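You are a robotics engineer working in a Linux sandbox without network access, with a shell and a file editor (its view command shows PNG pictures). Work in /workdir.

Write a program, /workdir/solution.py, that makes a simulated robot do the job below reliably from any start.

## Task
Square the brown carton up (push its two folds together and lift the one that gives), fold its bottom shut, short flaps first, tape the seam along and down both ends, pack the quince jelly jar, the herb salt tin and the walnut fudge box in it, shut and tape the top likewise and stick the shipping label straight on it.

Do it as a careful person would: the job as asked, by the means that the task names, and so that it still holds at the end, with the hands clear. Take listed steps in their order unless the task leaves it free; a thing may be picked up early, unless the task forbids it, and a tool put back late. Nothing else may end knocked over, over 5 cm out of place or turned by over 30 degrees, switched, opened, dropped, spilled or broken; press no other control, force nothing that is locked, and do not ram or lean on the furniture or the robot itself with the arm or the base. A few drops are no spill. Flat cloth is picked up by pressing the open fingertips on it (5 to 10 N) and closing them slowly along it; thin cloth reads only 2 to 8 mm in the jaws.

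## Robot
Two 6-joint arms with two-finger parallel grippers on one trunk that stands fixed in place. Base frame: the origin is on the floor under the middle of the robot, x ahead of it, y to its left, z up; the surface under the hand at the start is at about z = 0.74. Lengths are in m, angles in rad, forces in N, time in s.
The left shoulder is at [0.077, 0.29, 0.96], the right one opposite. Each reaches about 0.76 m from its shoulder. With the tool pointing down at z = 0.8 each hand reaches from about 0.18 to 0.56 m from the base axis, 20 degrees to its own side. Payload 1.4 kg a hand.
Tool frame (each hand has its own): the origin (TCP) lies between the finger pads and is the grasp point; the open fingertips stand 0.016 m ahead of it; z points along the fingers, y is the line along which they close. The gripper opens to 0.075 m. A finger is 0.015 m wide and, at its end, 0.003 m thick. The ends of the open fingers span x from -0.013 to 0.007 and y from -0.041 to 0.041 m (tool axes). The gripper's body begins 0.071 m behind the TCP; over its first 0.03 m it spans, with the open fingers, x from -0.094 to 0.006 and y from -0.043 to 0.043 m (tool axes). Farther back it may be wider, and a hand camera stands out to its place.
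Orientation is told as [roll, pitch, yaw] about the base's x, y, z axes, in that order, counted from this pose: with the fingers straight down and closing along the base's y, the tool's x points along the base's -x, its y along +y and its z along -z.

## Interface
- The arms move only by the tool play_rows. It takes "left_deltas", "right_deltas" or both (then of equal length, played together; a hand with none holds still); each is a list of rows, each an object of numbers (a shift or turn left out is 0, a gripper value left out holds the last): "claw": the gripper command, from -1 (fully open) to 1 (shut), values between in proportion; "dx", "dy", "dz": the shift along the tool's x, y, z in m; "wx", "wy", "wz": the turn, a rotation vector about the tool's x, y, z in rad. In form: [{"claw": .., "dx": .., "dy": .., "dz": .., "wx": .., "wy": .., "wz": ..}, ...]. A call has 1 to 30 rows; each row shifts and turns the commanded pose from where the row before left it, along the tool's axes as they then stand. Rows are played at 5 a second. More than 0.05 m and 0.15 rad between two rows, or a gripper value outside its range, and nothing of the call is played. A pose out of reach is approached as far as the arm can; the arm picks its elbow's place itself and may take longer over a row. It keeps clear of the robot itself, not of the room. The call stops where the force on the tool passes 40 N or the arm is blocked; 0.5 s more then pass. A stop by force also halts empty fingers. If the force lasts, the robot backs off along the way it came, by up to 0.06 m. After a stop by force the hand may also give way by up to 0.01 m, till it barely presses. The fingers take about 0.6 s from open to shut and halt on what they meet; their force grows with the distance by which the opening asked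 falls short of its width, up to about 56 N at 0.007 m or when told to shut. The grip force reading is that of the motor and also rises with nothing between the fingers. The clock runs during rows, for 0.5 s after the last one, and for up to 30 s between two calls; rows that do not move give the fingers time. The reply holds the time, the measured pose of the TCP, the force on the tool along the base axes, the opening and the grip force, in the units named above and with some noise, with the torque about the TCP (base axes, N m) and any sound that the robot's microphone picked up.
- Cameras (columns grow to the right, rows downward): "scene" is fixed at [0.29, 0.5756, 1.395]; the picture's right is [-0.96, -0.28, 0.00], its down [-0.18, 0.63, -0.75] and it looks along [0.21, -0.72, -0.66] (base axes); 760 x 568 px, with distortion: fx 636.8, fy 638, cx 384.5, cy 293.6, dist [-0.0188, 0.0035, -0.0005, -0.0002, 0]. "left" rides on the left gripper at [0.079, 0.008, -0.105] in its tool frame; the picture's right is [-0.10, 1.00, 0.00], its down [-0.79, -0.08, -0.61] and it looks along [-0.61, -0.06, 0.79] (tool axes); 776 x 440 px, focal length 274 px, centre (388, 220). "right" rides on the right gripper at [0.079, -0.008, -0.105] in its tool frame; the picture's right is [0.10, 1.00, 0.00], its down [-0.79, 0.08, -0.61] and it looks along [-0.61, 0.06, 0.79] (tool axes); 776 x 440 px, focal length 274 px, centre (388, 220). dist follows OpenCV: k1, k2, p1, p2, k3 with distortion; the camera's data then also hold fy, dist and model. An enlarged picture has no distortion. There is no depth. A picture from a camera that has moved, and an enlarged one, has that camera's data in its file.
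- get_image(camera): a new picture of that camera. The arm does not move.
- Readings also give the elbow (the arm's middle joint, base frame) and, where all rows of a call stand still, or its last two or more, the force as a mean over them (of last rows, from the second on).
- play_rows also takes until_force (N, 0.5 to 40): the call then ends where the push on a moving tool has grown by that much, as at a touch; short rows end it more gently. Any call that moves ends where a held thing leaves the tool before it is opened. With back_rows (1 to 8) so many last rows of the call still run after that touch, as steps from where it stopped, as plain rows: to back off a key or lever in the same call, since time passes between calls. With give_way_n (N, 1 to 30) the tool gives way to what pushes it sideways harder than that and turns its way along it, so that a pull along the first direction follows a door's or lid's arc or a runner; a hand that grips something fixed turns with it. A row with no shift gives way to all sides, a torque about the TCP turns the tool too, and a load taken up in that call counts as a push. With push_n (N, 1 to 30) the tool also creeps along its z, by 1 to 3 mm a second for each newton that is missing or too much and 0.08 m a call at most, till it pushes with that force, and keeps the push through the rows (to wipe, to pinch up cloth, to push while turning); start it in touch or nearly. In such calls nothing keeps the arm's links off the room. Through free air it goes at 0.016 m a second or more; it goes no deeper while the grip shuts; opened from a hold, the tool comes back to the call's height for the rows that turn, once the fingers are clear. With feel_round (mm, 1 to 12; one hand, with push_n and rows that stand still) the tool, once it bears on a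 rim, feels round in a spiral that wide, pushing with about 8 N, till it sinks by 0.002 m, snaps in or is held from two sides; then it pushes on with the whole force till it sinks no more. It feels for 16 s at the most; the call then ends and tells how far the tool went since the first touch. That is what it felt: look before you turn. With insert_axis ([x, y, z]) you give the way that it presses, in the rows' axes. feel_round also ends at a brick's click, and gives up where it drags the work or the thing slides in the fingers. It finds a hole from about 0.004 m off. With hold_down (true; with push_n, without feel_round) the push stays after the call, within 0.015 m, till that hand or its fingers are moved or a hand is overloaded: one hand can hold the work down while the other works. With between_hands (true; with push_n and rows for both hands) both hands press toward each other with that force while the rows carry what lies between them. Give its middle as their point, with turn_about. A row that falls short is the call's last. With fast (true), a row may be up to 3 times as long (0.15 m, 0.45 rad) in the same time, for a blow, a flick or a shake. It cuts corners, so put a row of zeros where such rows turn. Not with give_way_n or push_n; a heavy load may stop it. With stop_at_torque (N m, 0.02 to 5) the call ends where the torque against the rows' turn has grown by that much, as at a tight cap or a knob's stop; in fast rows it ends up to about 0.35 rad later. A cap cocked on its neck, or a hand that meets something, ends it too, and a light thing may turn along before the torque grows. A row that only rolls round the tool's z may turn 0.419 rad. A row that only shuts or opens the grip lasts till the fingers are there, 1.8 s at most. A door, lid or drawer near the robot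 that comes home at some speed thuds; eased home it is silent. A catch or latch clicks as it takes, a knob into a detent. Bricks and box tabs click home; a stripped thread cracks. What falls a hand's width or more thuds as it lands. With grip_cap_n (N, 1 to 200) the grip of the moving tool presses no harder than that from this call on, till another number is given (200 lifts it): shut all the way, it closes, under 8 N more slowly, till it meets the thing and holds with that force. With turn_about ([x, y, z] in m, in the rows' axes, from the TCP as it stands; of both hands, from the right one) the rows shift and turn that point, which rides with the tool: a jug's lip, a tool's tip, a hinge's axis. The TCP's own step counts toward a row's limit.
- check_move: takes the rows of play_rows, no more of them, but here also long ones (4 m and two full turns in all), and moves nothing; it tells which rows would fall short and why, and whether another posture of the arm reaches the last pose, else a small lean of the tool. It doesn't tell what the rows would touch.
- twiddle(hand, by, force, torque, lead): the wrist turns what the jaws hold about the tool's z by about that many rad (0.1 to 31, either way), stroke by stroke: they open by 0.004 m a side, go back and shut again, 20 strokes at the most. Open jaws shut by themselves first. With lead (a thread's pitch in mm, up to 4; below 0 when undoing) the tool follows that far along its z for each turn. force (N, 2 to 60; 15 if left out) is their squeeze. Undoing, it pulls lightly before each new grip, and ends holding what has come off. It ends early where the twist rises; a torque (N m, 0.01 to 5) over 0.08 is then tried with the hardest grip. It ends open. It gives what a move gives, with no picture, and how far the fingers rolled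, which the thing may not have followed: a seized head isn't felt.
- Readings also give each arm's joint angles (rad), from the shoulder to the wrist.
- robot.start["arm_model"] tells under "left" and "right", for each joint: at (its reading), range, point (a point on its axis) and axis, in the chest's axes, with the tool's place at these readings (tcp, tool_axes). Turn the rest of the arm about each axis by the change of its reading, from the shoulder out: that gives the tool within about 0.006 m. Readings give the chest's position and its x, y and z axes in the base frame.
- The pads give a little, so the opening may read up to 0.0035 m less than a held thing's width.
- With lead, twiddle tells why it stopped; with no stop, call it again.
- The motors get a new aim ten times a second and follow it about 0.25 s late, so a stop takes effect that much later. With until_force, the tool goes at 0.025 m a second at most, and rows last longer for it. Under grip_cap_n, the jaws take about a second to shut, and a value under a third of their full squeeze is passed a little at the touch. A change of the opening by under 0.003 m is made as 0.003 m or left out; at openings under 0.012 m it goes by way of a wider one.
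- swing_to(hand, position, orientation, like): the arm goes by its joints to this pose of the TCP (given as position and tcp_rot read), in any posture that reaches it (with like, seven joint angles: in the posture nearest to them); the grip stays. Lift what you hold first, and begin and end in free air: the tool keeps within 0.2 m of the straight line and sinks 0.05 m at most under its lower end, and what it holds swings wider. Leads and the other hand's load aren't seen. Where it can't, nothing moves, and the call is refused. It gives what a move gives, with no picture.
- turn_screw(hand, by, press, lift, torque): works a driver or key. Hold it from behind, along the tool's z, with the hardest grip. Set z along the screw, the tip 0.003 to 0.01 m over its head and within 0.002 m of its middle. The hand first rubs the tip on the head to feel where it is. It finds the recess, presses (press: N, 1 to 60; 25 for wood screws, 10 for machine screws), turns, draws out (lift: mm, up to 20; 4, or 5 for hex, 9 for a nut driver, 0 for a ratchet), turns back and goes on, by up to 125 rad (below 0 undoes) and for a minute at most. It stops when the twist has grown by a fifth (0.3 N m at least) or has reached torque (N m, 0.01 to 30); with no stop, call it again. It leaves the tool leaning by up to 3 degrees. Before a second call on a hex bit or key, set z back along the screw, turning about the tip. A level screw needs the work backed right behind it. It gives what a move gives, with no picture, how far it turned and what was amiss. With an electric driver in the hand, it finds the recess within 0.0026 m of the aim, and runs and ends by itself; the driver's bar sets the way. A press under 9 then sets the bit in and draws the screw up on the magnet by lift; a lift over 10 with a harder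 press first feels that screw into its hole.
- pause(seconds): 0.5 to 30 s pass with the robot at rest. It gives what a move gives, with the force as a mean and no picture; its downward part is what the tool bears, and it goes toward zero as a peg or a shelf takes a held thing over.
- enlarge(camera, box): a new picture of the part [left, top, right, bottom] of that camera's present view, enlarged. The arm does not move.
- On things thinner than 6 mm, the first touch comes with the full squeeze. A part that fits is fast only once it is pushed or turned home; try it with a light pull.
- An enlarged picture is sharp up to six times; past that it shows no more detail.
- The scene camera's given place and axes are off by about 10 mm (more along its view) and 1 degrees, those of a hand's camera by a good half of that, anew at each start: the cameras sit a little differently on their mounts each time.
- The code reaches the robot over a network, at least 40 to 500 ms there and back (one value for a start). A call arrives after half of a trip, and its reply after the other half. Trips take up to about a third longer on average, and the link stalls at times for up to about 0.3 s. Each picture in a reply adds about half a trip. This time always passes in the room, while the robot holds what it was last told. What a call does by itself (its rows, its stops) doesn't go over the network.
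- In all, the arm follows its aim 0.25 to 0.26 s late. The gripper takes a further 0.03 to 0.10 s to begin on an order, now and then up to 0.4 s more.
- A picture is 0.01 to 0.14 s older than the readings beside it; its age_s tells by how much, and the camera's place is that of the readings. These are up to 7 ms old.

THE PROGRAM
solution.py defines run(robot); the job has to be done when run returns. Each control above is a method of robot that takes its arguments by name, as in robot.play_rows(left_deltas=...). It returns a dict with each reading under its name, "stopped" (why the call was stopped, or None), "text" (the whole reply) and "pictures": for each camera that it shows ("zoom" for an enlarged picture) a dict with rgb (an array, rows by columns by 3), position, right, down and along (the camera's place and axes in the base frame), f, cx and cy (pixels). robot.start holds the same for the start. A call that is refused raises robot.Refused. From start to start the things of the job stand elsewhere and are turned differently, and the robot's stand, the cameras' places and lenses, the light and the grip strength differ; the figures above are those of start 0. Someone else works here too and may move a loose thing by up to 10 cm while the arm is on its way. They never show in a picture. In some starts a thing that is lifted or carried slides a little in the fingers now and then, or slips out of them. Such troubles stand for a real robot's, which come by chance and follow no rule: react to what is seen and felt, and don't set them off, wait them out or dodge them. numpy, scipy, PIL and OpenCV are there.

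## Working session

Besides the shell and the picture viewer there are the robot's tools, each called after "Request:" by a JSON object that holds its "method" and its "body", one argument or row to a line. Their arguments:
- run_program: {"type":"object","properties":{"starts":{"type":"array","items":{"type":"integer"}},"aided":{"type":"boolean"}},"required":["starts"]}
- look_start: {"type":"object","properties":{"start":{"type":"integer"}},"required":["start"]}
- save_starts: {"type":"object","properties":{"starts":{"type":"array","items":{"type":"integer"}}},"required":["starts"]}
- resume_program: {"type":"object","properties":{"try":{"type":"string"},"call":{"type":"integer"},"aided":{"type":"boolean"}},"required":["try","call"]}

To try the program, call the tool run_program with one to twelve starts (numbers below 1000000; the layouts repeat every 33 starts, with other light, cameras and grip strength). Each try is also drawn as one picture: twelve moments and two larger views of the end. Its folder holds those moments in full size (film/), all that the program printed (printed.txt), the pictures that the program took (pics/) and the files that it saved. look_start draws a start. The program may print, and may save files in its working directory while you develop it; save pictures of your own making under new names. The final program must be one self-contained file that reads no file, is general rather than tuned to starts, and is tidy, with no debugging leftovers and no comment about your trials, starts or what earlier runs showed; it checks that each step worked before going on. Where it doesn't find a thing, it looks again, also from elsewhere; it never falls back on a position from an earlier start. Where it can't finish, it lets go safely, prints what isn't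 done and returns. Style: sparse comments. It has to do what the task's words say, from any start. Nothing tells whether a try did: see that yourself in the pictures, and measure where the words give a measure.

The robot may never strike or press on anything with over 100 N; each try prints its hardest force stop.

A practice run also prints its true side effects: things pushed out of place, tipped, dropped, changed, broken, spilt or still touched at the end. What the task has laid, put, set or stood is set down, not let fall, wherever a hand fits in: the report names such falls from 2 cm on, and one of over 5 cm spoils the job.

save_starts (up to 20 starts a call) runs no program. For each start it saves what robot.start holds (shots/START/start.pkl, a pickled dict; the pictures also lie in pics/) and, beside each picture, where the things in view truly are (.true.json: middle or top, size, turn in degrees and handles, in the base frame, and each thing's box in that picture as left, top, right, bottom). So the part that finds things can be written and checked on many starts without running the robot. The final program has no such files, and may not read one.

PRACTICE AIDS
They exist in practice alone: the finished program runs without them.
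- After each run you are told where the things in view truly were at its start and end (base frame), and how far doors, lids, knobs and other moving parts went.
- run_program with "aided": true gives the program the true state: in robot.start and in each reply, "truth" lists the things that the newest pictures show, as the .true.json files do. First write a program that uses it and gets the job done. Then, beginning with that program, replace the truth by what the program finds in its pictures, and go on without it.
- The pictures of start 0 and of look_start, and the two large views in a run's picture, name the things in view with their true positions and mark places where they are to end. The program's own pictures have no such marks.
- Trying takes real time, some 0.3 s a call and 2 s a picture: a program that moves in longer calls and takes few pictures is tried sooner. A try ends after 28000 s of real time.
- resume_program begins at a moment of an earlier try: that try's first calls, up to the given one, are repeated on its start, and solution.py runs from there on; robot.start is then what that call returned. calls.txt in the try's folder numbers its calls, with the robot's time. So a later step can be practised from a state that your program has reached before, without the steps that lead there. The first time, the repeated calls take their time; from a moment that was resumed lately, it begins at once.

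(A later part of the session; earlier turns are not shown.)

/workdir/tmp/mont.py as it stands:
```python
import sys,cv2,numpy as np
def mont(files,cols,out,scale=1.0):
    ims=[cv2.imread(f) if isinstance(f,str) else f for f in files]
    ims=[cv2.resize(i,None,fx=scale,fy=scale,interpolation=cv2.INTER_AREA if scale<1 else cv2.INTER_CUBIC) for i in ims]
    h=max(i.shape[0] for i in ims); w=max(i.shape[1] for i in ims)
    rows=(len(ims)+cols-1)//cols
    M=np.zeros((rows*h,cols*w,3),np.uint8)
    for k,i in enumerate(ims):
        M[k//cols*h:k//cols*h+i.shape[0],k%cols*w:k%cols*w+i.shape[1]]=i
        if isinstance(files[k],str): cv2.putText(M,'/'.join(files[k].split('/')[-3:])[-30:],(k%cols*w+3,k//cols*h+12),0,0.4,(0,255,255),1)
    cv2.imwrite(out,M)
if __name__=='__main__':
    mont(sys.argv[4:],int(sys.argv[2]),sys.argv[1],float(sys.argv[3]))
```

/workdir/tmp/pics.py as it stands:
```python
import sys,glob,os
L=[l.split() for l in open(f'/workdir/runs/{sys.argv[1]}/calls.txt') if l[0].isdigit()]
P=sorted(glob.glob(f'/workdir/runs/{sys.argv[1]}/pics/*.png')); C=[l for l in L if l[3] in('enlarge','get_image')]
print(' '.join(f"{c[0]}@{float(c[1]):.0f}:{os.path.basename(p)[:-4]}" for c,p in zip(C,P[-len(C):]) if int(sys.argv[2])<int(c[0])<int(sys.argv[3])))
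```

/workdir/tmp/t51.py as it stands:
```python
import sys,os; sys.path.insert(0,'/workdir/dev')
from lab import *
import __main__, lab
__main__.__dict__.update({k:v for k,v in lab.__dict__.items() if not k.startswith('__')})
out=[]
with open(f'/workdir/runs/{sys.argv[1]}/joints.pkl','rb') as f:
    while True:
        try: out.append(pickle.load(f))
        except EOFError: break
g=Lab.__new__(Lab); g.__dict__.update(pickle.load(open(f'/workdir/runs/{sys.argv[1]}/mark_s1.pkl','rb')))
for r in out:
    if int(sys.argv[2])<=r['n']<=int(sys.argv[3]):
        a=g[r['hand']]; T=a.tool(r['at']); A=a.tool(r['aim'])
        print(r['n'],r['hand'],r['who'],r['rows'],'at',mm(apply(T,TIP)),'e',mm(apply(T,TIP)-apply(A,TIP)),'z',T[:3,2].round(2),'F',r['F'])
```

```bash
cd /workdir; cat src/j_pack.py; cat src/m_job.py
```

```text
# ---------------------------------------------------------------- loose things

# For each: its width in the jaws, their opening, their squeeze, its weight and its centre of mass.
GRIPS = {'box': (.05, OPEN, 12, 1.2, (0, 0, .018)), 'jar': (.054, OPEN, 25, 2.2, (0, 0, .037)),
         'tin': (.052, OPEN, 20, 1.2, (0, 0, .03)), 'gun': (.022, .055, 200, 4.5, (.02, 0, .029))}
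# For each good: its place on the carton's floor, its lean toward the middle, the tool's pitch, and the grip's place.
STOWAGE = {'box': ((0, -.038), -20, -5, .01), 'jar': ((0, .034), 12, 5, .007), 'tin': ((.067, .03), 12, 0, .007)}
FLOOR = 2 * CARD + 0.0005


def over(rig, name, G):
    return [(raised(G, up), rig.solids(None, [name])) for up in (0, .06)]


def pick_up(rig, hand, name, holds, cost=0.0):
    """Takes a thing with the best of the holds and lifts it a little. Returns the hold as it came out."""
    arm, (width, jaws, squeeze, weight, centre) = rig[hand], GRIPS[name]
    for _ in range(5):
        before = rig.places[name]
        roll = np.abs(arm.angles(before @ holds)[:, 5]) * 0.05
        H = holds[arm.select(f'take the {name}', holds, over(rig, name, before), hand_points(jaws), cost + roll)]
        rig.travel(**{hand: raised(before @ H, 0.065)}, jaws={hand: jaws})
        G = rig.see(name, hand)
        if (np.array(gap(G, before)) > [0.02, 0.2]).any():
            continue
        rig.move(**{hand: [raised(G @ H, 0.045), G @ H]}, step=0.02)
        if arm.now()[2, 3] < arm.aim[2, 3] + 0.011:
            rig.settle(hand)
            rig.grip(hand, 0, grip_cap_n=squeeze)
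        if abs(arm.width - width) < 0.006:
            H = inv(G) @ arm.now()
            arm.carry(apply(inv(H), points_of(name)), weight, apply(inv(H), centre), (name, H))
            del rig.things[name]
            rig.move(**{hand: raised(G @ H, 0.03)}, step=0.02)
            return H
        let_go(rig, hand, jaws)
        rig.move(**{hand: raised(G @ H, 0.065)})
    raise Failed(f'the {name} could not be gripped')


def let_go(rig, hand, width):
    rig[hand].carry()
    rig[hand].point = TIP
    rig.grip(hand, width, 4, grip_cap_n=200)


def put_down(rig, hand, G):
    name, H = rig[hand].held
    rig.travel(**{hand: raised(G @ H, 0.03)})
    rig.move(**{hand: raised(G @ H, 0.004)}, step=0.012)
    rig[hand].carry()
    rig.note(name, G)
    rig.move(**{hand: raised(G @ H, -0.001)}, step=0.005)
    let_go(rig, hand, GRIPS[name][1])
    rig.move(**{hand: raised(G @ H, 0.065)})
    rig.see(name, hand)


def holds_on(name, pitches, along=0.007):
    """The tool's poses on a good, with the fingertips a little under its top, and the pitch of each."""
    yaw, pitch = grid((0, 180) if name == 'box' else range(0, 360, 15), pitches)
    R = rz(rad(yaw)) @ ry(rad(pitch)) @ axes(-EZ, EX)
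    depth = 0.018 if name == 'box' else 0.023
    return pose(R, rz(rad(yaw)) @ EX * along + EZ * (GOODS[name][2] - depth)) @ shift(-TIP), pitch


def move_good(rig, name, spots, cost, suits=lambda G: True):
    """The left hand takes a good to the cheapest free spot that suits."""
    holds, pitch = holds_on(name, range(-45, 36, 10))
    radius, P = np.hypot(*GOODS[name][:2]) / 2, np.c_[spots, np.full(len(spots), TABLE + 0.015)]
    cost = cost + 8 * np.maximum(0, radius + 0.035 - rig.room(P, [name]))
    inside = rig.on_table(P)
    spots = spots[inside > 0.036][np.argsort((cost + 5 * np.maximum(0, 0.055 - inside))[inside > 0.036])][:60]
    need(len(spots), f'there is no room for the {name}')
    arm, turns = rig['left'], pose(rz(rad(np.arange(0, 360, 10))))
    reach = np.mean([arm.solve(planar(*spot, 0) @ turns[::3, None] @ holds)[1] > 0.3 for spot in spots[:20]], (0, 1))
    H = pick_up(rig, 'left', name, holds, abs(abs(pitch) - 20) * .008 - reach)
    for spot in spots:
        G = planar(*spot, 0)
        q, margin = arm.solve(G @ turns @ H)
        good = (rig.room(apply(G @ turns, points_of(name)), [name]).min(1) > 0.015) & (margin > 0.15)
        good[good] = [suits(G @ turn) for turn in turns[good]]
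        k, merit = arm.best_of(turns @ H, over(rig, name, G), hand_points(OPEN), abs(q[:, 5]) * 0.1 + ~good)
        if merit > 0.5 and good[k]:
            put_down(rig, 'left', G @ turns[k])
            return
    raise Failed(f'there is no room for the {name}')


def make_room(rig, flat, sliding):
    """Moves the goods that stand where the carton or the left hand will pass."""
    half = Carton(flat, rad(45))
    states = [Carton(flat, FLAT), Carton(flat, rad(105)), *plan_standing(rig, half)[3],
              *(standing(*SQUARED, rad(angle)) for angle in (90, 140)), standing(*TURNED)]
    hand = [flat @ on_strip(-.145, 0) @ plan_opening(rig, flat)[0]]
    if sliding:
        hold = shift(-EX * .01) @ plan_slide(rig, rig.carton.frame, flat)[0]['left']
        hand += [rig.carton.frame @ hold, flat @ hold]
    swept = np.vstack([*(state.points() for state in states), *apply(np.array(hand), hand_points(0))])
    spots = np.c_[tuple(grid(np.arange(.27, .55, .02), np.arange(0, .42, .02)))]
    for name in sorted(GOODS, key=lambda name: -rig.places[name][1, 3]):
        low = swept[swept[:, 2] < TABLE + GOODS[name][2] + 0.03]
        if distance(rig.things[name][''], low).min() < 0.025:
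            away = np.linalg.norm(spots[:, None] - low[:, :2], axis=2).min(1) - GOODS[name][0] / 2
            near = np.linalg.norm(spots - rig.places[name][:2, 3], axis=1)
            move_good(rig, name, spots, near + 10 * np.maximum(0, 0.05 - away))


def stow(rig, name):
    """The right hand sets a good down in the carton, leaning so that the hand stays clear of the walls."""
    (x, y), lean, pitch, along = STOWAGE[name]
    holds = holds_on(name, [pitch], along)[0]

    def in_reach(G):
        return rig['right'].best_of(holds, over(rig, name, G), hand_points(OPEN))[1] > 0.6

    if not in_reach(rig.places[name]):
        spots = np.c_[tuple(grid(np.arange(.29, .48, .02), np.arange(-.06, .11, .02)))]
        move_good(rig, name, spots, np.linalg.norm(spots - [.32, -.02], axis=1), in_reach)
    rig.travel(left=REST['left'])
    pick_up(rig, 'right', name, holds)
    lid = rig.see_carton(rig.carton).lid()
    floor = planar(*lid[:2, 3], heading(lid[:3, 0]), TABLE + FLOOR)
    edge = -np.sign(y) * GOODS[name][1] / 2 * EY

    def inside(up, part):
        T = floor @ shift(np.array([x, y * part, up]) + edge) @ pose(rx(rad(lean) * part)) @ shift(-edge)
        return rig['right'].within_reach(T @ holds[0])

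    way = [inside(*point) for point in ((.198, 0), (.15, 0), (.1, .3), (.06, .75), (.015, 1))]
    rig.travel(right=way[0])
    rig.move(right=way[1:], step=0.025)
    rig.settle('right')
    rig.move(right=inside(-0.002, 1), step=0.008)
    rig.debug('stowed')
    let_go(rig, 'right', GOODS[name][1] + 0.01)
    del rig.places[name]
    rig.move(right=[inside(0, 1) @ shift(-EZ * 0.03), *way[2:0:-1], inside(0.18, 0)], step=0.025)
    rig.travel(right=REST['right'])
# ---------------------------------------------------------------- the job

VISITS = (('right', [.3, .8, -.8]), ('left', [.3, -.8, -.7]), ('right', [.6, .2, -1]))


class Job(Rig):
    """The arms, and what is known of the things on the table."""

    def __init__(self, robot):
        super().__init__(robot)
        self.places, self.carton, self.outcomes, self.views = {}, None, (), []
        self.table = self.width = self.home = self.label = None
        self.movable = {'carton', 'gun', *GOODS}

    def survey(self):
        views, angles, scenes = look_around(self)
        flat = calibrate(self, views, angles)
        self.believe(Carton(planar(*flat), FLAT))
        parts = flat_carton(flat)
        for name, middle in (('gun', (.42, -.48)), *((name, (.47, .1)) for name in (*GOODS, 'label'))):
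            x = find(views[::2], name, middle, 0.28)[0]
            x = fit(views, appearance(name), x, (.01, .01, .1), (.005, .003))[0]
            self.note(name, planar(*x))
            parts += appearance(name)(x)
        self.scene_fix = align_scene(scenes, parts, self.carton.middle())
        self.table, self.width, self.things['others'] = map_table(views, self.things, self.carton.middle()[:2])

    def on_table(self, P):
        """How far the points lie inside the table's edges."""
        x, y, _ = np.moveaxis(apply(inv(self.table), P), -1, 0)
        return np.minimum(x, np.minimum(y, self.width - y))

    def room(self, P, without=()):
        """How far the points lie from all things."""
        return np.min([distance(solid, P) for name, solid in self.solids(None, without).items() if name != 'table'], 0)

    def believe(self, carton):
        self.carton, self.things['carton'] = carton, carton.solids()

    def note(self, name, T):
        if name == 'label':
            T = T @ pose(rz(np.pi * (T[0, 0] < 0)))
            self.things['sheet'] = {'': box(T, [-.06, -.042, .055], [.06, .042, .088])}
        self.places[name], self.things[name] = T, solids_of(name, T)

    def glance(self, around):
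        """Views of the points from the scene camera, and from each hand that happens to have them in sight."""
        views = [self.view('scene', around)]
        for hand, arm in self.arms.items():
            Y = apply(inv(arm.now() @ arm.mount @ arm.lens), around)
            if (np.abs(Y[:, :2]) < Y[:, 2:] * [1.3, .75]).all(1).mean() > 0.3:
                views.append(self.view(hand))
        return views

    def visit(self, hand, target, direction, distance):
        """A view of the target from a free hand, which then goes back; none if it cannot get there."""
        back = self[hand].aim
        if self[hand].push.any() or len(self[hand].load):
            return []
        try:
            self.travel(**{hand: view_pose(self, hand, target, direction, distance)})
        except Failed:
            return []
        view = self.view(hand)
        self.travel(**{hand: back})
        return [view]

    def see(self, name, hand, closely=False):
        """Finds a loose thing again, first where it was, then all round and from other sides."""
        T = self.places[name]
        x, middle = np.r_[T[:2, 3], heading(T[:3, 0])], T[:3, 3] + EZ * 0.04
        views = self.visit(hand, middle, [.4, 0, -1], 0.22) if closely else [self.view(hand)]
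        found, share = fit(views, appearance(name), x, (.02, .02, .2 if SYMMETRY[name] else 1e-6))[:2]
        for radius, side in ((.12, None), (.15, 0), (.25, .5), (.25, -.5)):
            if share > 0.5:
                break
            views += [self.view('scene', middle + shell([-radius] * 3, [radius] * 3, 1))] if side is None else \
                self.visit(hand, middle, [.4, side, -1], 0.36)
            found, share = find(views, name, x[:2], radius)
        need(share > 0.35, f'the {name} is not to be seen')
        self.note(name, planar(*found[:2], x[2] + (wrap(found[2] - x[2], SYMMETRY[name]) if SYMMETRY[name] else 0)))
        return self.places[name]

    def see_carton(self, *guesses):
        """Finds the carton in one of the guessed states; looks from other sides as long as it is in doubt."""
        P, middle = guesses[0].points(), guesses[0].middle()
        self.views = views = self.glance(middle + (P - middle) * 1.7)
        visits = iter(VISITS)
        while True:
            fits = [fit_carton(views, c, 0) for c in guesses]
            if len(fits) > 1 or fits[0][1] < 0.58:
                fits += [fit_carton(views, c, 0.13) for c in guesses]
            carton, share, error = max(fits, key=lambda found: found[1])
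            self.debug_fit(views, guesses, 0, carton, share, error)
            if share > 0.42:
                self.believe(carton)
            if share > 0.53 and error < 0.0035:
                break
            target = carton.middle() if share > 0.42 else middle
            more = next(filter(None, (self.visit(hand, target, direction, 0.36) for hand, direction in visits)), None)
            if not more:
                break
            views += more
        need(share > 0.42, 'the carton is not to be seen as it should stand')
        return carton

    def expect(self, *outcomes):
        """Notes how the carton may come out of what the hands are about to do."""
        self.outcomes = outcomes

    def review(self):
        """Looks how the carton has come out."""
        self.believe(self.outcomes[0])
        self.see_carton(*self.outcomes)

    def confirm(self, within=0.008):
        """Makes sure that the carton is still where the hands were sent."""
        before = self.carton.frame
        need((np.array(gap(self.see_carton(self.carton).frame, before)) < [within, 0.08]).all(), 'the carton has moved')
        return self.carton


def let_be(rig):
    """Sets down what is held, lets go of the carton and draws the hands back."""
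    rig.things['carton'] = {(k, name): solid for k, c in enumerate([rig.carton, *rig.outcomes])
                            for name, solid in c.solids().items()}
    dropped = {arm.held[0]: hand for hand, arm in rig.arms.items() if arm.lost_load()}
    for name, hand in dropped.items():
        G = rig[hand].now() @ inv(rig[hand].held[1])
        rig.note(name, planar(*G[:2, 3], heading(G[:3, 0])))
        rig[hand].carry()
    for hand in sorted(HANDS, key=lambda hand: rig[hand].held is not None):
        arm = rig[hand]
        with suppress(Failed):
            rig.press(**{hand: 0 * EZ})
            if not arm.held:
                let_go(rig, hand, min(OPEN, arm.width + 0.025 * (arm.jaws < 0.001 < arm.width)))
            rig.move(**{hand: raised(arm.aim, .05) if arm.held else raised(arm.aim, .01) @ shift(-EZ * .05)}, step=.02)
        with suppress(Failed):
            if arm.held:
                put_down(rig, hand, rig.places[arm.held[0]])
            rig.travel(**{hand: REST[hand]})
    for name, hand in dropped.items():
        with suppress(Failed):
            rig.see(name, hand, closely=True)


def persist(rig, action, done=None, tries=5):
    """Repeats an action till its aim is seen to be reached, or it runs through; a hitch means a fresh start."""
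    reason = 'it does not come out as it should'
    for _ in range(tries):
        if done and done(rig.carton):
            return
        try:
            rig.expect()
            action(rig)
            if not done:
                return
        except Failed as hitch:
            reason = str(hitch)
            rig.debug('HITCH ' + reason)
            print(f'Starting afresh, since {reason}.')
            let_be(rig)
            rig.see_carton(rig.carton, *rig.outcomes)
    need(done and done(rig.carton), reason)


def lay_flat_open(rig):
    flat = flat_goal(rig)
    sliding = sum(gap(flat, rig.carton.frame)) > 0.001
    make_room(rig, flat, sliding)
    if sliding:
        slide_flat(rig, flat)
    open_up(rig)


def square(rig):
    def on_end(c):
        return abs(c.frame[2, 1]) > 0.7

    def next_step(rig):
        c = rig.carton
        if on_end(c) and at_spot(c, SPOT[False], 0.045, 30):
            square_up(rig)
        elif on_end(c):
            shift_carton(rig, SPOT[False])
        elif c.angle > rad(33):
            stand_up(rig)
            rig.mark('stood')
        else:
            lay_flat_open(rig)
            rig.mark('half')

    persist(rig, next_step, lambda c: on_end(c) and rad(85) < c.angle < rad(99), 16)


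def straighten(rig, spot, *leeway):
    """Brings the carton to a spot, or as near to it as it will go."""
    with suppress(Failed):
        persist(rig, lambda rig: shift_carton(rig, spot), lambda c: at_spot(c, spot, *leeway), 3)


def in_place(action):
    """The action, done after the carton has been brought back to its spot, if it has strayed and is still open."""
    def prepared(rig):
        if rig.carton.flaps.get(FRONT, 0) < rad(70):
            straighten(rig, SPOT[rig.carton.upright()], 0.022, 7)
        action(rig)
    return prepared


def shut(rig):
    def bent(*flaps):
        return lambda c: min(c.flaps.get(flap, 0) for flap in flaps) > rad(30 if len(flaps) == 1 else 60)

    def fold(rig):
        straighten(rig, *([SPOT[True]] if upright else [SQUARED, 0.022, 9]))
        if not fold_short_flaps(rig) and upright:
            splay(rig, FRONT)
            splay(rig, BACK)

    upright = rig.carton.upright()
    persist(rig, fold, bent(*SHORTS))
    rig.mark('short%d' % upright)
    straighten(rig, SPOT[upright])
    persist(rig, in_place(bend_front_flap), bent(FRONT))
    persist(rig, in_place(bend_back_flap), bent(BACK))


def seal(rig):
    try:
        persist(rig, in_place(tape))
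    except Failed:
        if not (min(rig.carton.flaps.get(flap, 0) for flap in (FRONT, BACK)) > rad(85) and taped(rig)):
            raise


def pack(rig):
    straighten(rig, SPOT[True])
    for name in STOWAGE:
        persist(rig, lambda rig: stow(rig, name), lambda c: name not in rig.places)


def label(rig):
    persist(rig, stick_label)
    check_label(rig)


def finish(rig):
    persist(rig, return_gun, lambda c: (np.array(gap(rig.places['gun'], rig.home)) < [0.03, 0.3]).all())
    rig.travel(**REST)


STEPS = [('look round', lambda rig: rig.survey()),
         ('lay the tape gun ready', lambda rig: persist(rig, stage_gun)),
         ('square the carton up', square),
         ('fold the bottom shut', shut),
         ('tape the bottom', seal),
         ('turn the carton over', lambda rig: persist(rig, turn_over, lambda c: turned_over(rig))),
         ('pack the goods', pack),
         ('fold the top shut', shut),
         ('tape the top', seal),
         ('stick the label on', label),
         ('put the tape gun back', finish)]


def run(robot):
    rig = Job(robot)
    for k, (_, step) in enumerate(STEPS):
        try:
            step(rig)
        except Exception as trouble:
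            left = [name for name, _ in STEPS[k:]]
            with suppress(Exception):
                let_be(rig)
                finish(rig)
                left.pop()
            print(f'Stopped, since {trouble}. Not done: {", ".join(left) or "nothing"}.')
            return
    print('The carton is packed, taped and labelled.')
```

```bash
cd /workdir; sed -n 60,100p runs/090_start115/calls.txt | cut -c1-200; python tmp/t51.py 090_start115 62 75 | cut -c1-220; python tmp/pics.py 090_start115 62 84
```

```text
60 130.9 s play_rows
61 132.5 s play_rows
62 132.6 s get_image
63 137.6 s play_rows
64 137.7 s get_image
65 139.7 s play_rows
66 140.8 s play_rows
67 141.9 s play_rows
68 146.1 s play_rows
69 147.9 s play_rows
70 149.5 s play_rows
71 150.3 s play_rows
72 150.4 s get_image
73 150.6 s enlarge
74 153.6 s play_rows
75 153.7 s get_image
76 155.6 s play_rows
77 159.8 s play_rows
78 161.6 s play_rows
79 163.2 s play_rows
80 164.9 s play_rows
81 165.0 s get_image
82 166.9 s play_rows
83 169.8 s play_rows
84 170.8 s play_rows
85 172.6 s play_rows
86 174.2 s play_rows
87 179.5 s play_rows
88 179.6 s get_image
89 179.8 s enlarge
90 182.5 s play_rows
91 182.6 s get_image
92 185.1 s play_rows
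93 188.6 s play_rows
94 188.7 s get_image
95 192.2 s play_rows
96 194.7 s play_rows
97 194.8 s get_image
98 197.3 s play_rows
99 197.5 s get_image
100 199.0 s play_rows
63 left sweep.play 17 at [437  24 853] e [-3  3 -4] z [ 0.25 -0.06 -0.97] F [-6.2, 5.0, -0.4]
65 left move.play 6 at [437  23 787] e [-3  2 -5] z [ 0.24 -0.06 -0.97] F [1.0, -0.3, 1.4]
66 left settle.play 2 at [440  20 790] e [ 1 -1 -2] z [ 0.25 -0.07 -0.97] F [1.0, 0.7, -2.9]
67 left settle.play 2 at [441  21 792] e [ 1 -1  0] z [ 0.26 -0.07 -0.96] F [1.2, 0.1, -1.9]
68 left grip.play 1 at [440  21 794] e [1 0 2] z [ 0.25 -0.07 -0.96] F [1.8, -1.6, -2.7]
69 left grip.play 4 at [440  21 794] e [1 0 2] z [ 0.26 -0.07 -0.96] F [1.9, -0.6, -1.7]
70 left move.play 5 at [441  20 856] e [ 2 -1 -1] z [ 0.26 -0.07 -0.96] F [-1.1, -0.1, -1.9]
71 left sweep.play 1 at [441  21 858] e [ 1 -1  1] z [ 0.25 -0.07 -0.96] F [-0.9, 0.7, -2.0]
74 left sweep.play 11 at [401 121 857] e [ 1 -2  0] z [ 0.3   0.3  -0.91] F [3.7, -3.2, 0.4]
64@138:081_left 72@150:090_left 73@151:091_zoom 75@154:093_left 81@165:101_left
```

```bash
cd /workdir; ls runs/090_start115/pics | sed -n 1,200p | grep png | tail -70 | head -30; python tmp/mont.py tmp/m.png 2 1 runs/090_start115/pics/081_left.png runs/090_start115/pics/090_left.png runs/090_start115/pics/091_zoom.png runs/090_start115/pics/093_left.png; ls runs/090_start115; ls runs/090_start115/pics | grep -E '^0(8|9)[0-9]' 
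```

```text
091_zoom.png
093_left.png
101_left.png
109_left.png
110_zoom.png
112_left.png
116_left.png
119_left.png
122_scene.png
132_zoom.png
133_left.png
134_right.png
137_zoom.png
138_left.png
139_right.png
146_scene.png
148_scene.png
151_zoom.png
152_left.png
153_right.png
155_zoom.png
156_left.png
157_right.png
162_left.png
163_scene.png
170_scene.png
172_scene.png
174_scene.png
176_scene.png
178_scene.png
calls.txt
film
film.png
fit_110.pkl
fit_114.pkl
fit_128.pkl
fit_132.pkl
fit_159.pkl
fit_171.pkl
fit_183.pkl
fit_195.pkl
fit_207.pkl
fit_219.pkl
fit_231.pkl
fit_243.pkl
fit_255.pkl
fit_267.pkl
fit_279.pkl
fit_291.pkl
fit_303.pkl
fit_315.pkl
fit_327.pkl
joints.pkl
log.txt
mark_half.pkl
mark_s0.pkl
mark_s1.pkl
pics
printed.txt
see_051.pkl
see_053.pkl
see_062.pkl
see_064.pkl
see_073.pkl
see_075.pkl
see_081.pkl
see_098.pkl
solution.py
081_left.json
081_left.png
090_left.json
090_left.png
091_zoom.json
091_zoom.png
093_left.json
093_left.png
```

View /workdir/tmp/m.png

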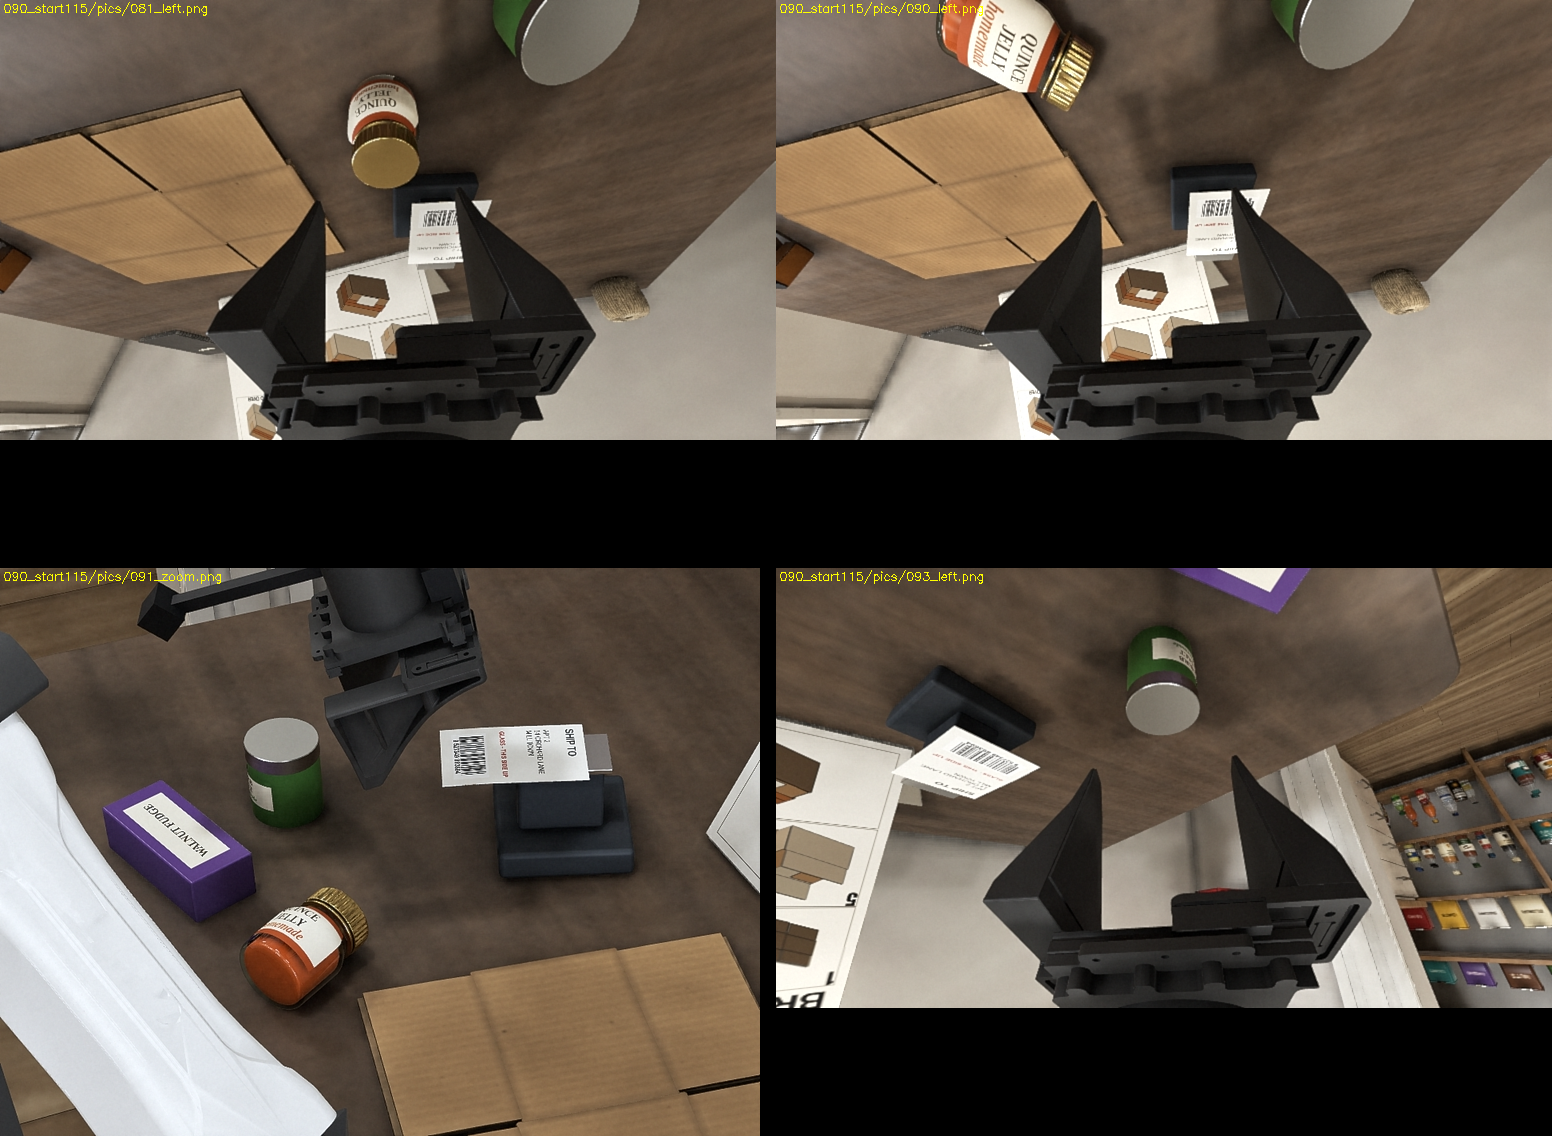

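```bash
cd /workdir; cat tmp/t51.py; cat dev/lab.py; diff tmp/src_bak11/j_pack.py src/j_pack.py
```

```text
import sys,os; sys.path.insert(0,'/workdir/dev')
from lab import *
import __main__, lab
__main__.__dict__.update({k:v for k,v in lab.__dict__.items() if not k.startswith('__')})
out=[]
with open(f'/workdir/runs/{sys.argv[1]}/joints.pkl','rb') as f:
    while True:
        try: out.append(pickle.load(f))
        except EOFError: break
g=Lab.__new__(Lab); g.__dict__.update(pickle.load(open(f'/workdir/runs/{sys.argv[1]}/mark_s1.pkl','rb')))
for r in out:
    if int(sys.argv[2])<=r['n']<=int(sys.argv[3]):
        a=g[r['hand']]; T=a.tool(r['at']); A=a.tool(r['aim'])
        print(r['n'],r['hand'],r['who'],r['rows'],'at',mm(apply(T,TIP)),'e',mm(apply(T,TIP)-apply(A,TIP)),'z',T[:3,2].round(2),'F',r['F'])
"""Development harness: loads src/*.py, adds truth-based looking, marks and prints."""
import os, sys, glob, pickle, time
for _f in sorted(glob.glob('/workdir/src/[a-z]_*.py')): exec(compile(open(_f).read(), _f, 'exec'))
np.set_printoptions(precision=3, suppress=True, linewidth=220)
DRY = bool(os.environ.get('DRY')); deg = np.degrees
def mm(v): return np.round(np.asarray(v)*1000).astype(int)
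def true_carton(things):
    """Carton from one picture's truth."""
    t = {x['name'].replace('brown carton ', ''): x for x in things}
    w = [v['now'] if 'back' not in k else 180-v['now'] for k, v in t.items() if k.endswith('wall')]
    if not w: return None
    c = Carton(np.eye(4), rad(w[0])); P = []; Q = []; A = []; B = []
    for k, v in t.items():
        s = k.split()
        if k == 'brown carton': P.append(EZ*CARD/2); Q.append(v['centre'])
        elif s[-1] == 'wall':
            W, L = c.wall(s[0]); P.append(apply(W, [L/2, 0, -CARD/2])); Q.append(v['centre']); A.append(-EY); B.append(v['axis'])
        elif s[-1] == 'flap':
            F = c.flap(s[0], s[1], 0); P.append(F[:3, 3]); Q.append(v['pivot']); A.append(F[:3, 0]); B.append(v['axis']); c.flaps[s[0], s[1]] = rad(v['now'])
    P, Q = np.array(P), np.array(Q); R = Rotation.align_vectors(np.r_[Q-Q.mean(0), np.array(B)*.07], np.r_[P-P.mean(0), np.array(A)*.07])[0].as_matrix()
    c.frame = pose(R, Q.mean(0)-R@P.mean(0)); return c
def describe(c):
    R = c.frame[:3, :3]
    return (f"mid={mm(c.middle())} x={R[:,0].round(2)} y={R[:,1].round(2)} wall={deg(c.angle):.1f} " +
            ' '.join(f'{k[0][0]}{k[1][0]}={deg(a):.0f}' for k, a in sorted(c.flaps.items(), key=lambda a: a[0][::-1]) if abs(a) > .03))
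def why(arm, H, stages, P, grace=0.):
    for F, S, *f in stages:
        q, m = arm.solve(F@H); lean = leaning(arm.hand, q, f[0])-q if f else 0.; d = {k: arm.clearance(q[None], P, {k: v}, grace, .03, lean)[0] for k, v in S.items()}; k = min(d, key=d.get)
        print(f'     p={mm((F@H)[:3,3])} z={(F@H)[:3,2].round(2)} q={q.round(2)} m={m:.2f} {k} {d[k]*1000:.0f}')
def canon(c, packed=None):
    """True carton relabelled so that its upper end is 'bottom' and x points to the left."""
    if abs(c.frame[2,1])<.7: return c
    M=c.middle(); R=c.frame[:3,:3]; fl=dict(c.flaps); ang=c.angle; sw={'front':'back','back':'front','left':'right','right':'left','top':'bottom','bottom':'top'}
    if R[2,1]>0: R=R@rx(np.pi); ang=np.pi-ang; fl={(sw[n] if n in('front','back') else n,sw[e]):a for (n,e),a in fl.items()}
    if R[1,0]<0: R=R@ry(np.pi); fl={(sw[n],e):a for (n,e),a in fl.items()}
    n=Carton(pose(R),ang,fl); return n.but(shift(M-n.middle())@n.frame)

NAMES={'box':'walnut fudge box','jar':'quince jelly jar','tin':'herb salt tin','gun':'red tape gun','label':'shipping label'}
OPT=dict(cheat=False,debug=True,quiet=False,roller=1)
def _getstate(v): return {k:x for k,x in v.__dict__.items() if k!='colour'}
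def _setstate(v,d):
    v.__dict__.update(d); red,green,blue=np.log(cv2.GaussianBlur(v.rgb.astype(np.float32),(0,0),.6)+4).transpose(2,0,1)
    v.colour=np.dstack([red-green,green-blue,(red+green+blue)/3]); v.colour[~v.free]=np.nan
View.__getstate__=_getstate; View.__setstate__=_setstate
def caller(k=2): return sys._getframe(k).f_code.co_name
def cdiff(c,t):
    d=logr(c.frame[:3,:3]@t.frame[:3,:3].T); fl=[f'{k[0][0]}{k[1][0]}{deg(c.flaps.get(k,0)-a):+.0f}' for k,a in t.flaps.items() if abs(c.flaps.get(k,0)-a)>.1]
    e=(c.middle()-t.middle())*1000; bad=np.linalg.norm(e)>6 or np.linalg.norm(d)>.06 or abs(c.angle-t.angle)>.08
    return f"err={e.round(1)} rot={deg(d).round(1)} wall{deg(c.angle-t.angle):+.1f} {' '.join(fl)}",bad
class Lab(Job):
    def __init__(s, robot):
        s.n=0; s.t=0; s.truth={}; s.tc=None; s.M=np.eye(4); s.fits=[]; s.take(robot.start); Job.__init__(s,robot)
    def take(s,r):
        if r.get('truth') and not DRY:
            for t in r['truth']: s.truth[t['name']]=t
            s.tc=true_carton(r['truth']) or s.tc
    def true(s): return canon(s.tc.but(s.M@s.tc.frame))
    def true_place(s,name):
        t=s.truth[NAMES[name]]; return s.M@planar(*t['centre'][:2],rad(t['yaw']+90*(name=='label')))
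    def call(s,name,**k):
        r=Job.call(s,name,**k); s.n+=1; s.take(r)
        if name=='play_rows' and not DRY:
            with open('joints.pkl','ab') as f:
                for h,a in s.arms.items():
                    if h+'_deltas' in k: q=ik(h,a.read)[0]; pickle.dump(dict(n=s.n,hand=h,cmd=ik(h,a.command)[0],read=q,aim=a.angles(a.aim),at=a.joints(),give=a.give(q,a.push),lag=a.lag,push=a.push,weight=a.weight,rows=len(k[h+'_deltas']),F=r[h+'_force'],who=caller(4)+'.'+caller(3)),f)
        if any('out of reach' in k for k in r): print('  SHORT',s.n,caller(4),caller(5),[k for k in r if 'out of reach' in k][0][:150])
        if 'left_position' in r:
            s.r=r; s.t=r['time']; extra=[l for l in r['text'].split('\n') if l.strip() and not l.startswith(('time','left_','right_','chest','left joints','right joints','stops so far'))]
            if extra: print('  TEXT',s.n,' / '.join(extra)[:200])
        return r
    def play(s,paths,jaws=None,pushes=None,**o):
        if DRY:
            out={}
            for h,p in paths.items():
                a=s[h]; q=a.angles(np.array(p[::2]+p[-1:])); P=np.vstack([hand_points(np.ravel((jaws or {}).get(h,a.jaws))[-1]),a.load])
                push=np.reshape((pushes or {}).get(h,a.push),(-1,3))[-1]; lean=np.zeros(q.shape); lean[-1]=a.give(q[-1],push)
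                for k,v in s.solids(None if len(paths)==2 else h,['carton']).items():
                    if k not in('table','load') and (d:=a.clearance(q,P[:len(P)-len(a.load)*k.startswith('told')],{k:v},lean=lean).min())<.003 and not (k.split()[0] in NAMES and k.split()[0]==getattr(s,'cur',0)): out[h[0]+':'+k]=int(d*1000)
            if len(paths)==2:
                d=min(s['right'].clearance(s['right'].angles(paths['right'][min(i,len(paths['right'])-1)])[None],s['right'].points(),s['left'].solids(paths['left'][min(i,len(paths['left'])-1)],s['left'].jaws))[0] for i in range(0,max(map(len,paths.values())),2))
                if d<.005: out['arms']=int(d*1000)
            f=sys._getframe(1)
            while f.f_code.co_name in('move','press','grip','settle','together','play'): f=f.f_back
            if out: print('  CLOSE',f.f_code.co_name,f.f_lineno,out)
        Job.play(s,paths,jaws,pushes,**o)
        if DRY:
            for h,w in (jaws or {}).items():
                if np.ravel(w)[-1]==0:
                    f=sys._getframe(1); W=.002
                    while f:
                        if f.f_code.co_name=='pick_up': W=GRIPS[f.f_locals['name']][0]
                        f=f.f_back
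                    s[h].width=s.robot.w[h]=W
    def survey(s):
        if not DRY:
            Job.survey(s); print('  found',*[f"{k} {mm((s.places[k]-s.true_place(k))[:2,3])}" for k in NAMES if NAMES[k] in s.truth],'table',mm(s.table[:2,3]),deg(heading(s.table[:3,0])).round(),s.width,len(s.things['others'])); return
        L=pickle.load(open('/workdir/dev/layouts.pkl','rb'))[s.robot.n]; s.believe(Carton(L['carton'],FLAT)); s.table,s.width,s.things['others']=L['table']
        for k in NAMES: s.note(k,L[k])
        R=np.random.default_rng(s.robot.n+100*int(os.environ.get('SEED',0)))
        for h in HANDS:
            if os.environ.get('SEED'):
                o=rad(np.clip(R.normal(size=6)*[.3,.3,.4,4,1.8,3.3],-7.5,7.5)); s[h].adjust(o,shift(fk(h,PLAIN)[:3,3]-fk(h,PLAIN+o)[:3,3]+R.normal(size=3)*.003))
            s.robot.T[h]=s[h].read=ASIDE[h]; s[h].aim=s[h].tool(s[h].joints()); s[h].sync()
        if os.environ.get('SEED'): print('off',*[deg(s[h].offsets[3:5]).round().astype(int) for h in HANDS])
    def debug_cal(s,x,a,b):
        t=s.truth['brown carton']; s.M=planar(*x[-3:])@inv(planar(*t['centre'][:2],rad(t['yaw'])))
        print(f'  cal {np.median(abs(a)):.2f} {np.median(abs(b)):.2f}',*[f'{deg(y[:6]).round(1)} {mm(y[12:17])}' for y in np.split(x[:-3],2)],'flat',mm(x[-3:-1]),deg(x[-1]).round(),'off',mm(x[-3:-1]-t['centre'][:2]),(deg(x[-1])-t['yaw']).round(1))
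    def see(s,name,hand,**k):
        s.cur=name
        if DRY:
            if k: s.visit(hand,s.places[name][:3,3]+EZ*.04,[.4,0,-1],.22)
            return s.places[name]
        s.truth.pop(NAMES[name],None); before=s.places[name]; s.seen=[]
        try: G=Job.see(s,name,hand,**k)
        finally: pickle.dump((s.seen,name,before,s.true_place(name) if NAMES[name] in s.truth else None),open(f'see_{s.n:03}.pkl','wb'))
        if NAMES[name] in s.truth:
            T=s.true_place(name); print(f'[{s.n} {s.t:.0f}s] {caller()} {name} at',mm(G[:2,3]),'moved',mm((G-before)[:2,3]),'err',((G-T)[:2,3]*1000).round(1),deg(wrap(heading(G[:3,0])-heading(T[:3,0]),SYMMETRY[name] or 1e-9)).round(1),'tilt',s.truth[NAMES[name]].get('tilt'),len(s.seen))
        return G
    def view(s,*a,**k):
        if DRY: return None
        v=Job.view(s,*a,**k); s.seen=getattr(s,'seen',[])[-7:]+[v]; return v
    def debug_fit(s,views,guesses,radius,c,share,error):
        s.fits.append(f"{''.join(v.camera[0] for v in views)}:{share:.2f}/{error*1000:.1f}"); s.last=(views,guesses,radius)
    def see_carton(s,*guesses,**k):
        if DRY: s.believe(guesses[0]); return s.carton
        who=caller(3) if caller() in('review','confirm') else caller(); who+='?'*(caller()=='confirm')
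        s.fits=[]
        try: c=Job.see_carton(s,*guesses,**k)
        except Failed:
            if not OPT['cheat']: raise
            c=guesses[0]
        finally: pickle.dump((*s.last,s.true()),open(f'fit_{s.n:03}.pkl','wb'))
        t=s.true(); text,bad=cdiff(c,t); print(f'[{s.n} {s.t:.0f}s]',who,describe(t),'|',text,*s.fits,'BAD'*int(bad))
        if bad and OPT['cheat']:
            g=min(guesses,key=lambda g:gap(g.frame,t.frame)[1]+abs(g.angle-t.angle)); s.believe(g.but(t.frame,t.angle if g.angle!=FLAT else None,{k:a for k,a in t.flaps.items() if g.flaps.get(k)!=np.pi/2}))
        return s.carton
    def debug(s,tag):
        if tag.startswith('HITCH'): print(f'[{s.n} {s.t:.0f}s]',tag); assert not DRY,tag
        if DRY or not OPT['debug']: return
        s.call('get_image',camera='scene'); c=s.true(); F=c.lid() if abs(c.frame[2,1])>.7 else c.frame
        print(f'[{s.n} {s.t:.0f}s] ({tag})',describe(c),*[f"{h[0]}:{mm(apply(inv(F)@s[h].now(),s[h].point))} e={mm(F[:3,:3].T@(apply(s[h].now(),s[h].point)-apply(s[h].aim,s[h].point)))}" for h in HANDS])
    def debug_roller(s,lid,H,place,along,up):
        if DRY or not OPT['roller']: return
        R=s['right']; G=R.now()@inv(H); r=s.r; t=''
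        if OPT['roller']>1:
            s.truth.pop(NAMES['gun'],None); s.call('get_image',camera='scene'); g=s.truth.get(NAMES['gun'])
            if g:
                L=s.true().lid(); c,h=apply(s.M,g['centre']),apply(s.M,g['handles'][0]); Q=Rotation.align_vectors([h-c,G[:3,2]],[[-.094,-.017,0],EZ],[np.inf,1])[0].as_matrix()
                t=f"true {mm(apply(inv(L),c+Q@(ROLLER-[0,0,.029])))} slip {deg(logr(G[:3,:3].T@Q)).round(0)} tilt {g['tilt']} lid {mm((inv(lid)@L)[:3,3])}"
        print(f"   {s.n} {np.array([*place,along,up])} at {mm(apply(inv(lid)@G,ROLLER))} w {R.width*1000:.1f} F {(lid[:3,:3].T@r['right_force']).round(0)}",t)
    def debug_tape(s,views,F,lengths):
        print('  tape',''.join(v.camera[0] for v in views),tape_cover(views,F,lengths)); pickle.dump((views,F,lengths,s.true()),open(f'tape_{s.n:03}_{len(lengths)}_{lengths[0]*1000:.0f}.pkl','wb'))
    def debug_label(s,views,L,x,share,errors):
        t=s.truth.get(NAMES['label']); print('  label',''.join(v.camera[0] for v in views),(x*[1000,1000,57,1000,57,57]).round(1),f'{share:.2f}',(errors[:3]*[1000,1000,57]).round(1),'true',mm(apply(s.M,t['centre'])-L[:3,3]),deg(wrap(rad(t['yaw']+90)+heading(s.M[:3,0])-heading(L[:3,0]),np.pi)).round(1),t['tilt'])
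        pickle.dump((views,L),open(f'label_{s.n:03}.pkl','wb'))
    def mark(s,name):
        if not DRY: pickle.dump({k:v for k,v in s.__dict__.items() if k not in('robot','seen','last','r')},open(f'mark_{name}.pkl','wb')); print('MARK',name,'call',s.n)
def describe(c):
    R=c.frame[:3,:3]
    return (f"{mm(c.middle())} yaw={deg(heading(R[:,0])):.0f} up={R[2,1]:.2f} wall={deg(c.angle):.1f} "+' '.join(f'{k[0][0]}{k[1][0]}={deg(a):.0f}' for k,a in sorted(c.flaps.items(),key=lambda a:a[0][::-1]) if abs(a)>.05 and not(k[1]=='top' and abs(a-1.57)<.1)))
_best_of=Limb.best_of
def best_of(arm,options,*a,**k):
    i,m=_best_of(arm,options,*a,**k); f=sys._getframe(1)
    if (f.f_code.co_name=='select' or (f.f_code.co_name=='choose' and f.f_locals['spread'] is None)) and m<(.45 if OPT["quiet"] else OPT.get("low",.5)):
        T=a[0][0][0]@(options[i] if np.ndim(options)==3 else options[0,i]); print(f"  low {arm.hand[0]} {f.f_locals['what']}: m={m:.2f} z={T[:3,2].round(2)}")
        if m<OPT.get('why',.2) and np.ndim(options)==3 and not OPT['quiet']: why(arm,options[i],a[0],a[1],a[4] if len(a)>4 else 0.)
    return i,m
Limb.best_of=best_of
if DRY: short_of_flap=lambda *a:.004
def start(robot,steps,mark=None):
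    if not DRY: sys.stdout=open('log.txt','w',buffering=1)
    if mark:
        g=Lab.__new__(Lab); g.__dict__.update(pickle.load(open(f'/workdir/runs/{mark}.pkl','rb'))); g.robot=robot
        if DRY: robot.T={h:g[h].command for h in HANDS}; robot.w={h:g[h].width for h in HANDS}
    else: g=Lab(robot)
    for k in steps:
        try:
            g.expect()
            if callable(k): k(g)
            else: STEPS[k][1](g); g.mark(f's{k}')
        except Failed as e:
            print('FAILED',k,e)
            if DRY and not OPT['quiet']: raise
            break
    return g
if DRY:
    taped=lambda rig: [rig.travel(**{h:view_pose(rig,h,apply(rig.carton.lid(),[w*.1085,0,-.025]),-w*rig.carton.lid()[:3,0]-.7*EZ,.26)}) or rig.travel(**{h:b}) for h,w,b in (('right',-1,rig['right'].aim),('left',1,rig['left'].aim))]
    see_label=lambda rig,L,loose:(np.eye(4),1)
    Arm.realign=lambda s:None
    _now=Arm.now; Arm.now=lambda s: s.aim if hasattr(s,'aim') else _now(s)
def torques(g,F):
    for h in HANDS:
        a=g[h]; qc=ik(h,a.command)[0]; qr=ik(h,a.read)[0]; R=F[:3,:3].T
        print(f'     {h[0]} cmd-read',mm(qc-qr),'ff',mm(a.give(qr,a.push)),'lag',a.lag.round(1),'miss',mm(a.angles(a.aim)-a.joints()),'F',(R@g.r[h+'_force']).round(0))
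7c7
< STOWAGE = {'box': ((0, -.038), -20, -5, .01), 'jar': ((0, .034), 12, 10, 0), 'tin': ((.067, .03), 12, 5, 0)}
---
> STOWAGE = {'box': ((0, -.038), -20, -5, .01), 'jar': ((0, .034), 12, 5, .007), 'tin': ((.067, .03), 12, 0, .007)}
59c59
< def holds_on(name, pitches, along=0.0):
---
> def holds_on(name, pitches, along=0.007):
```

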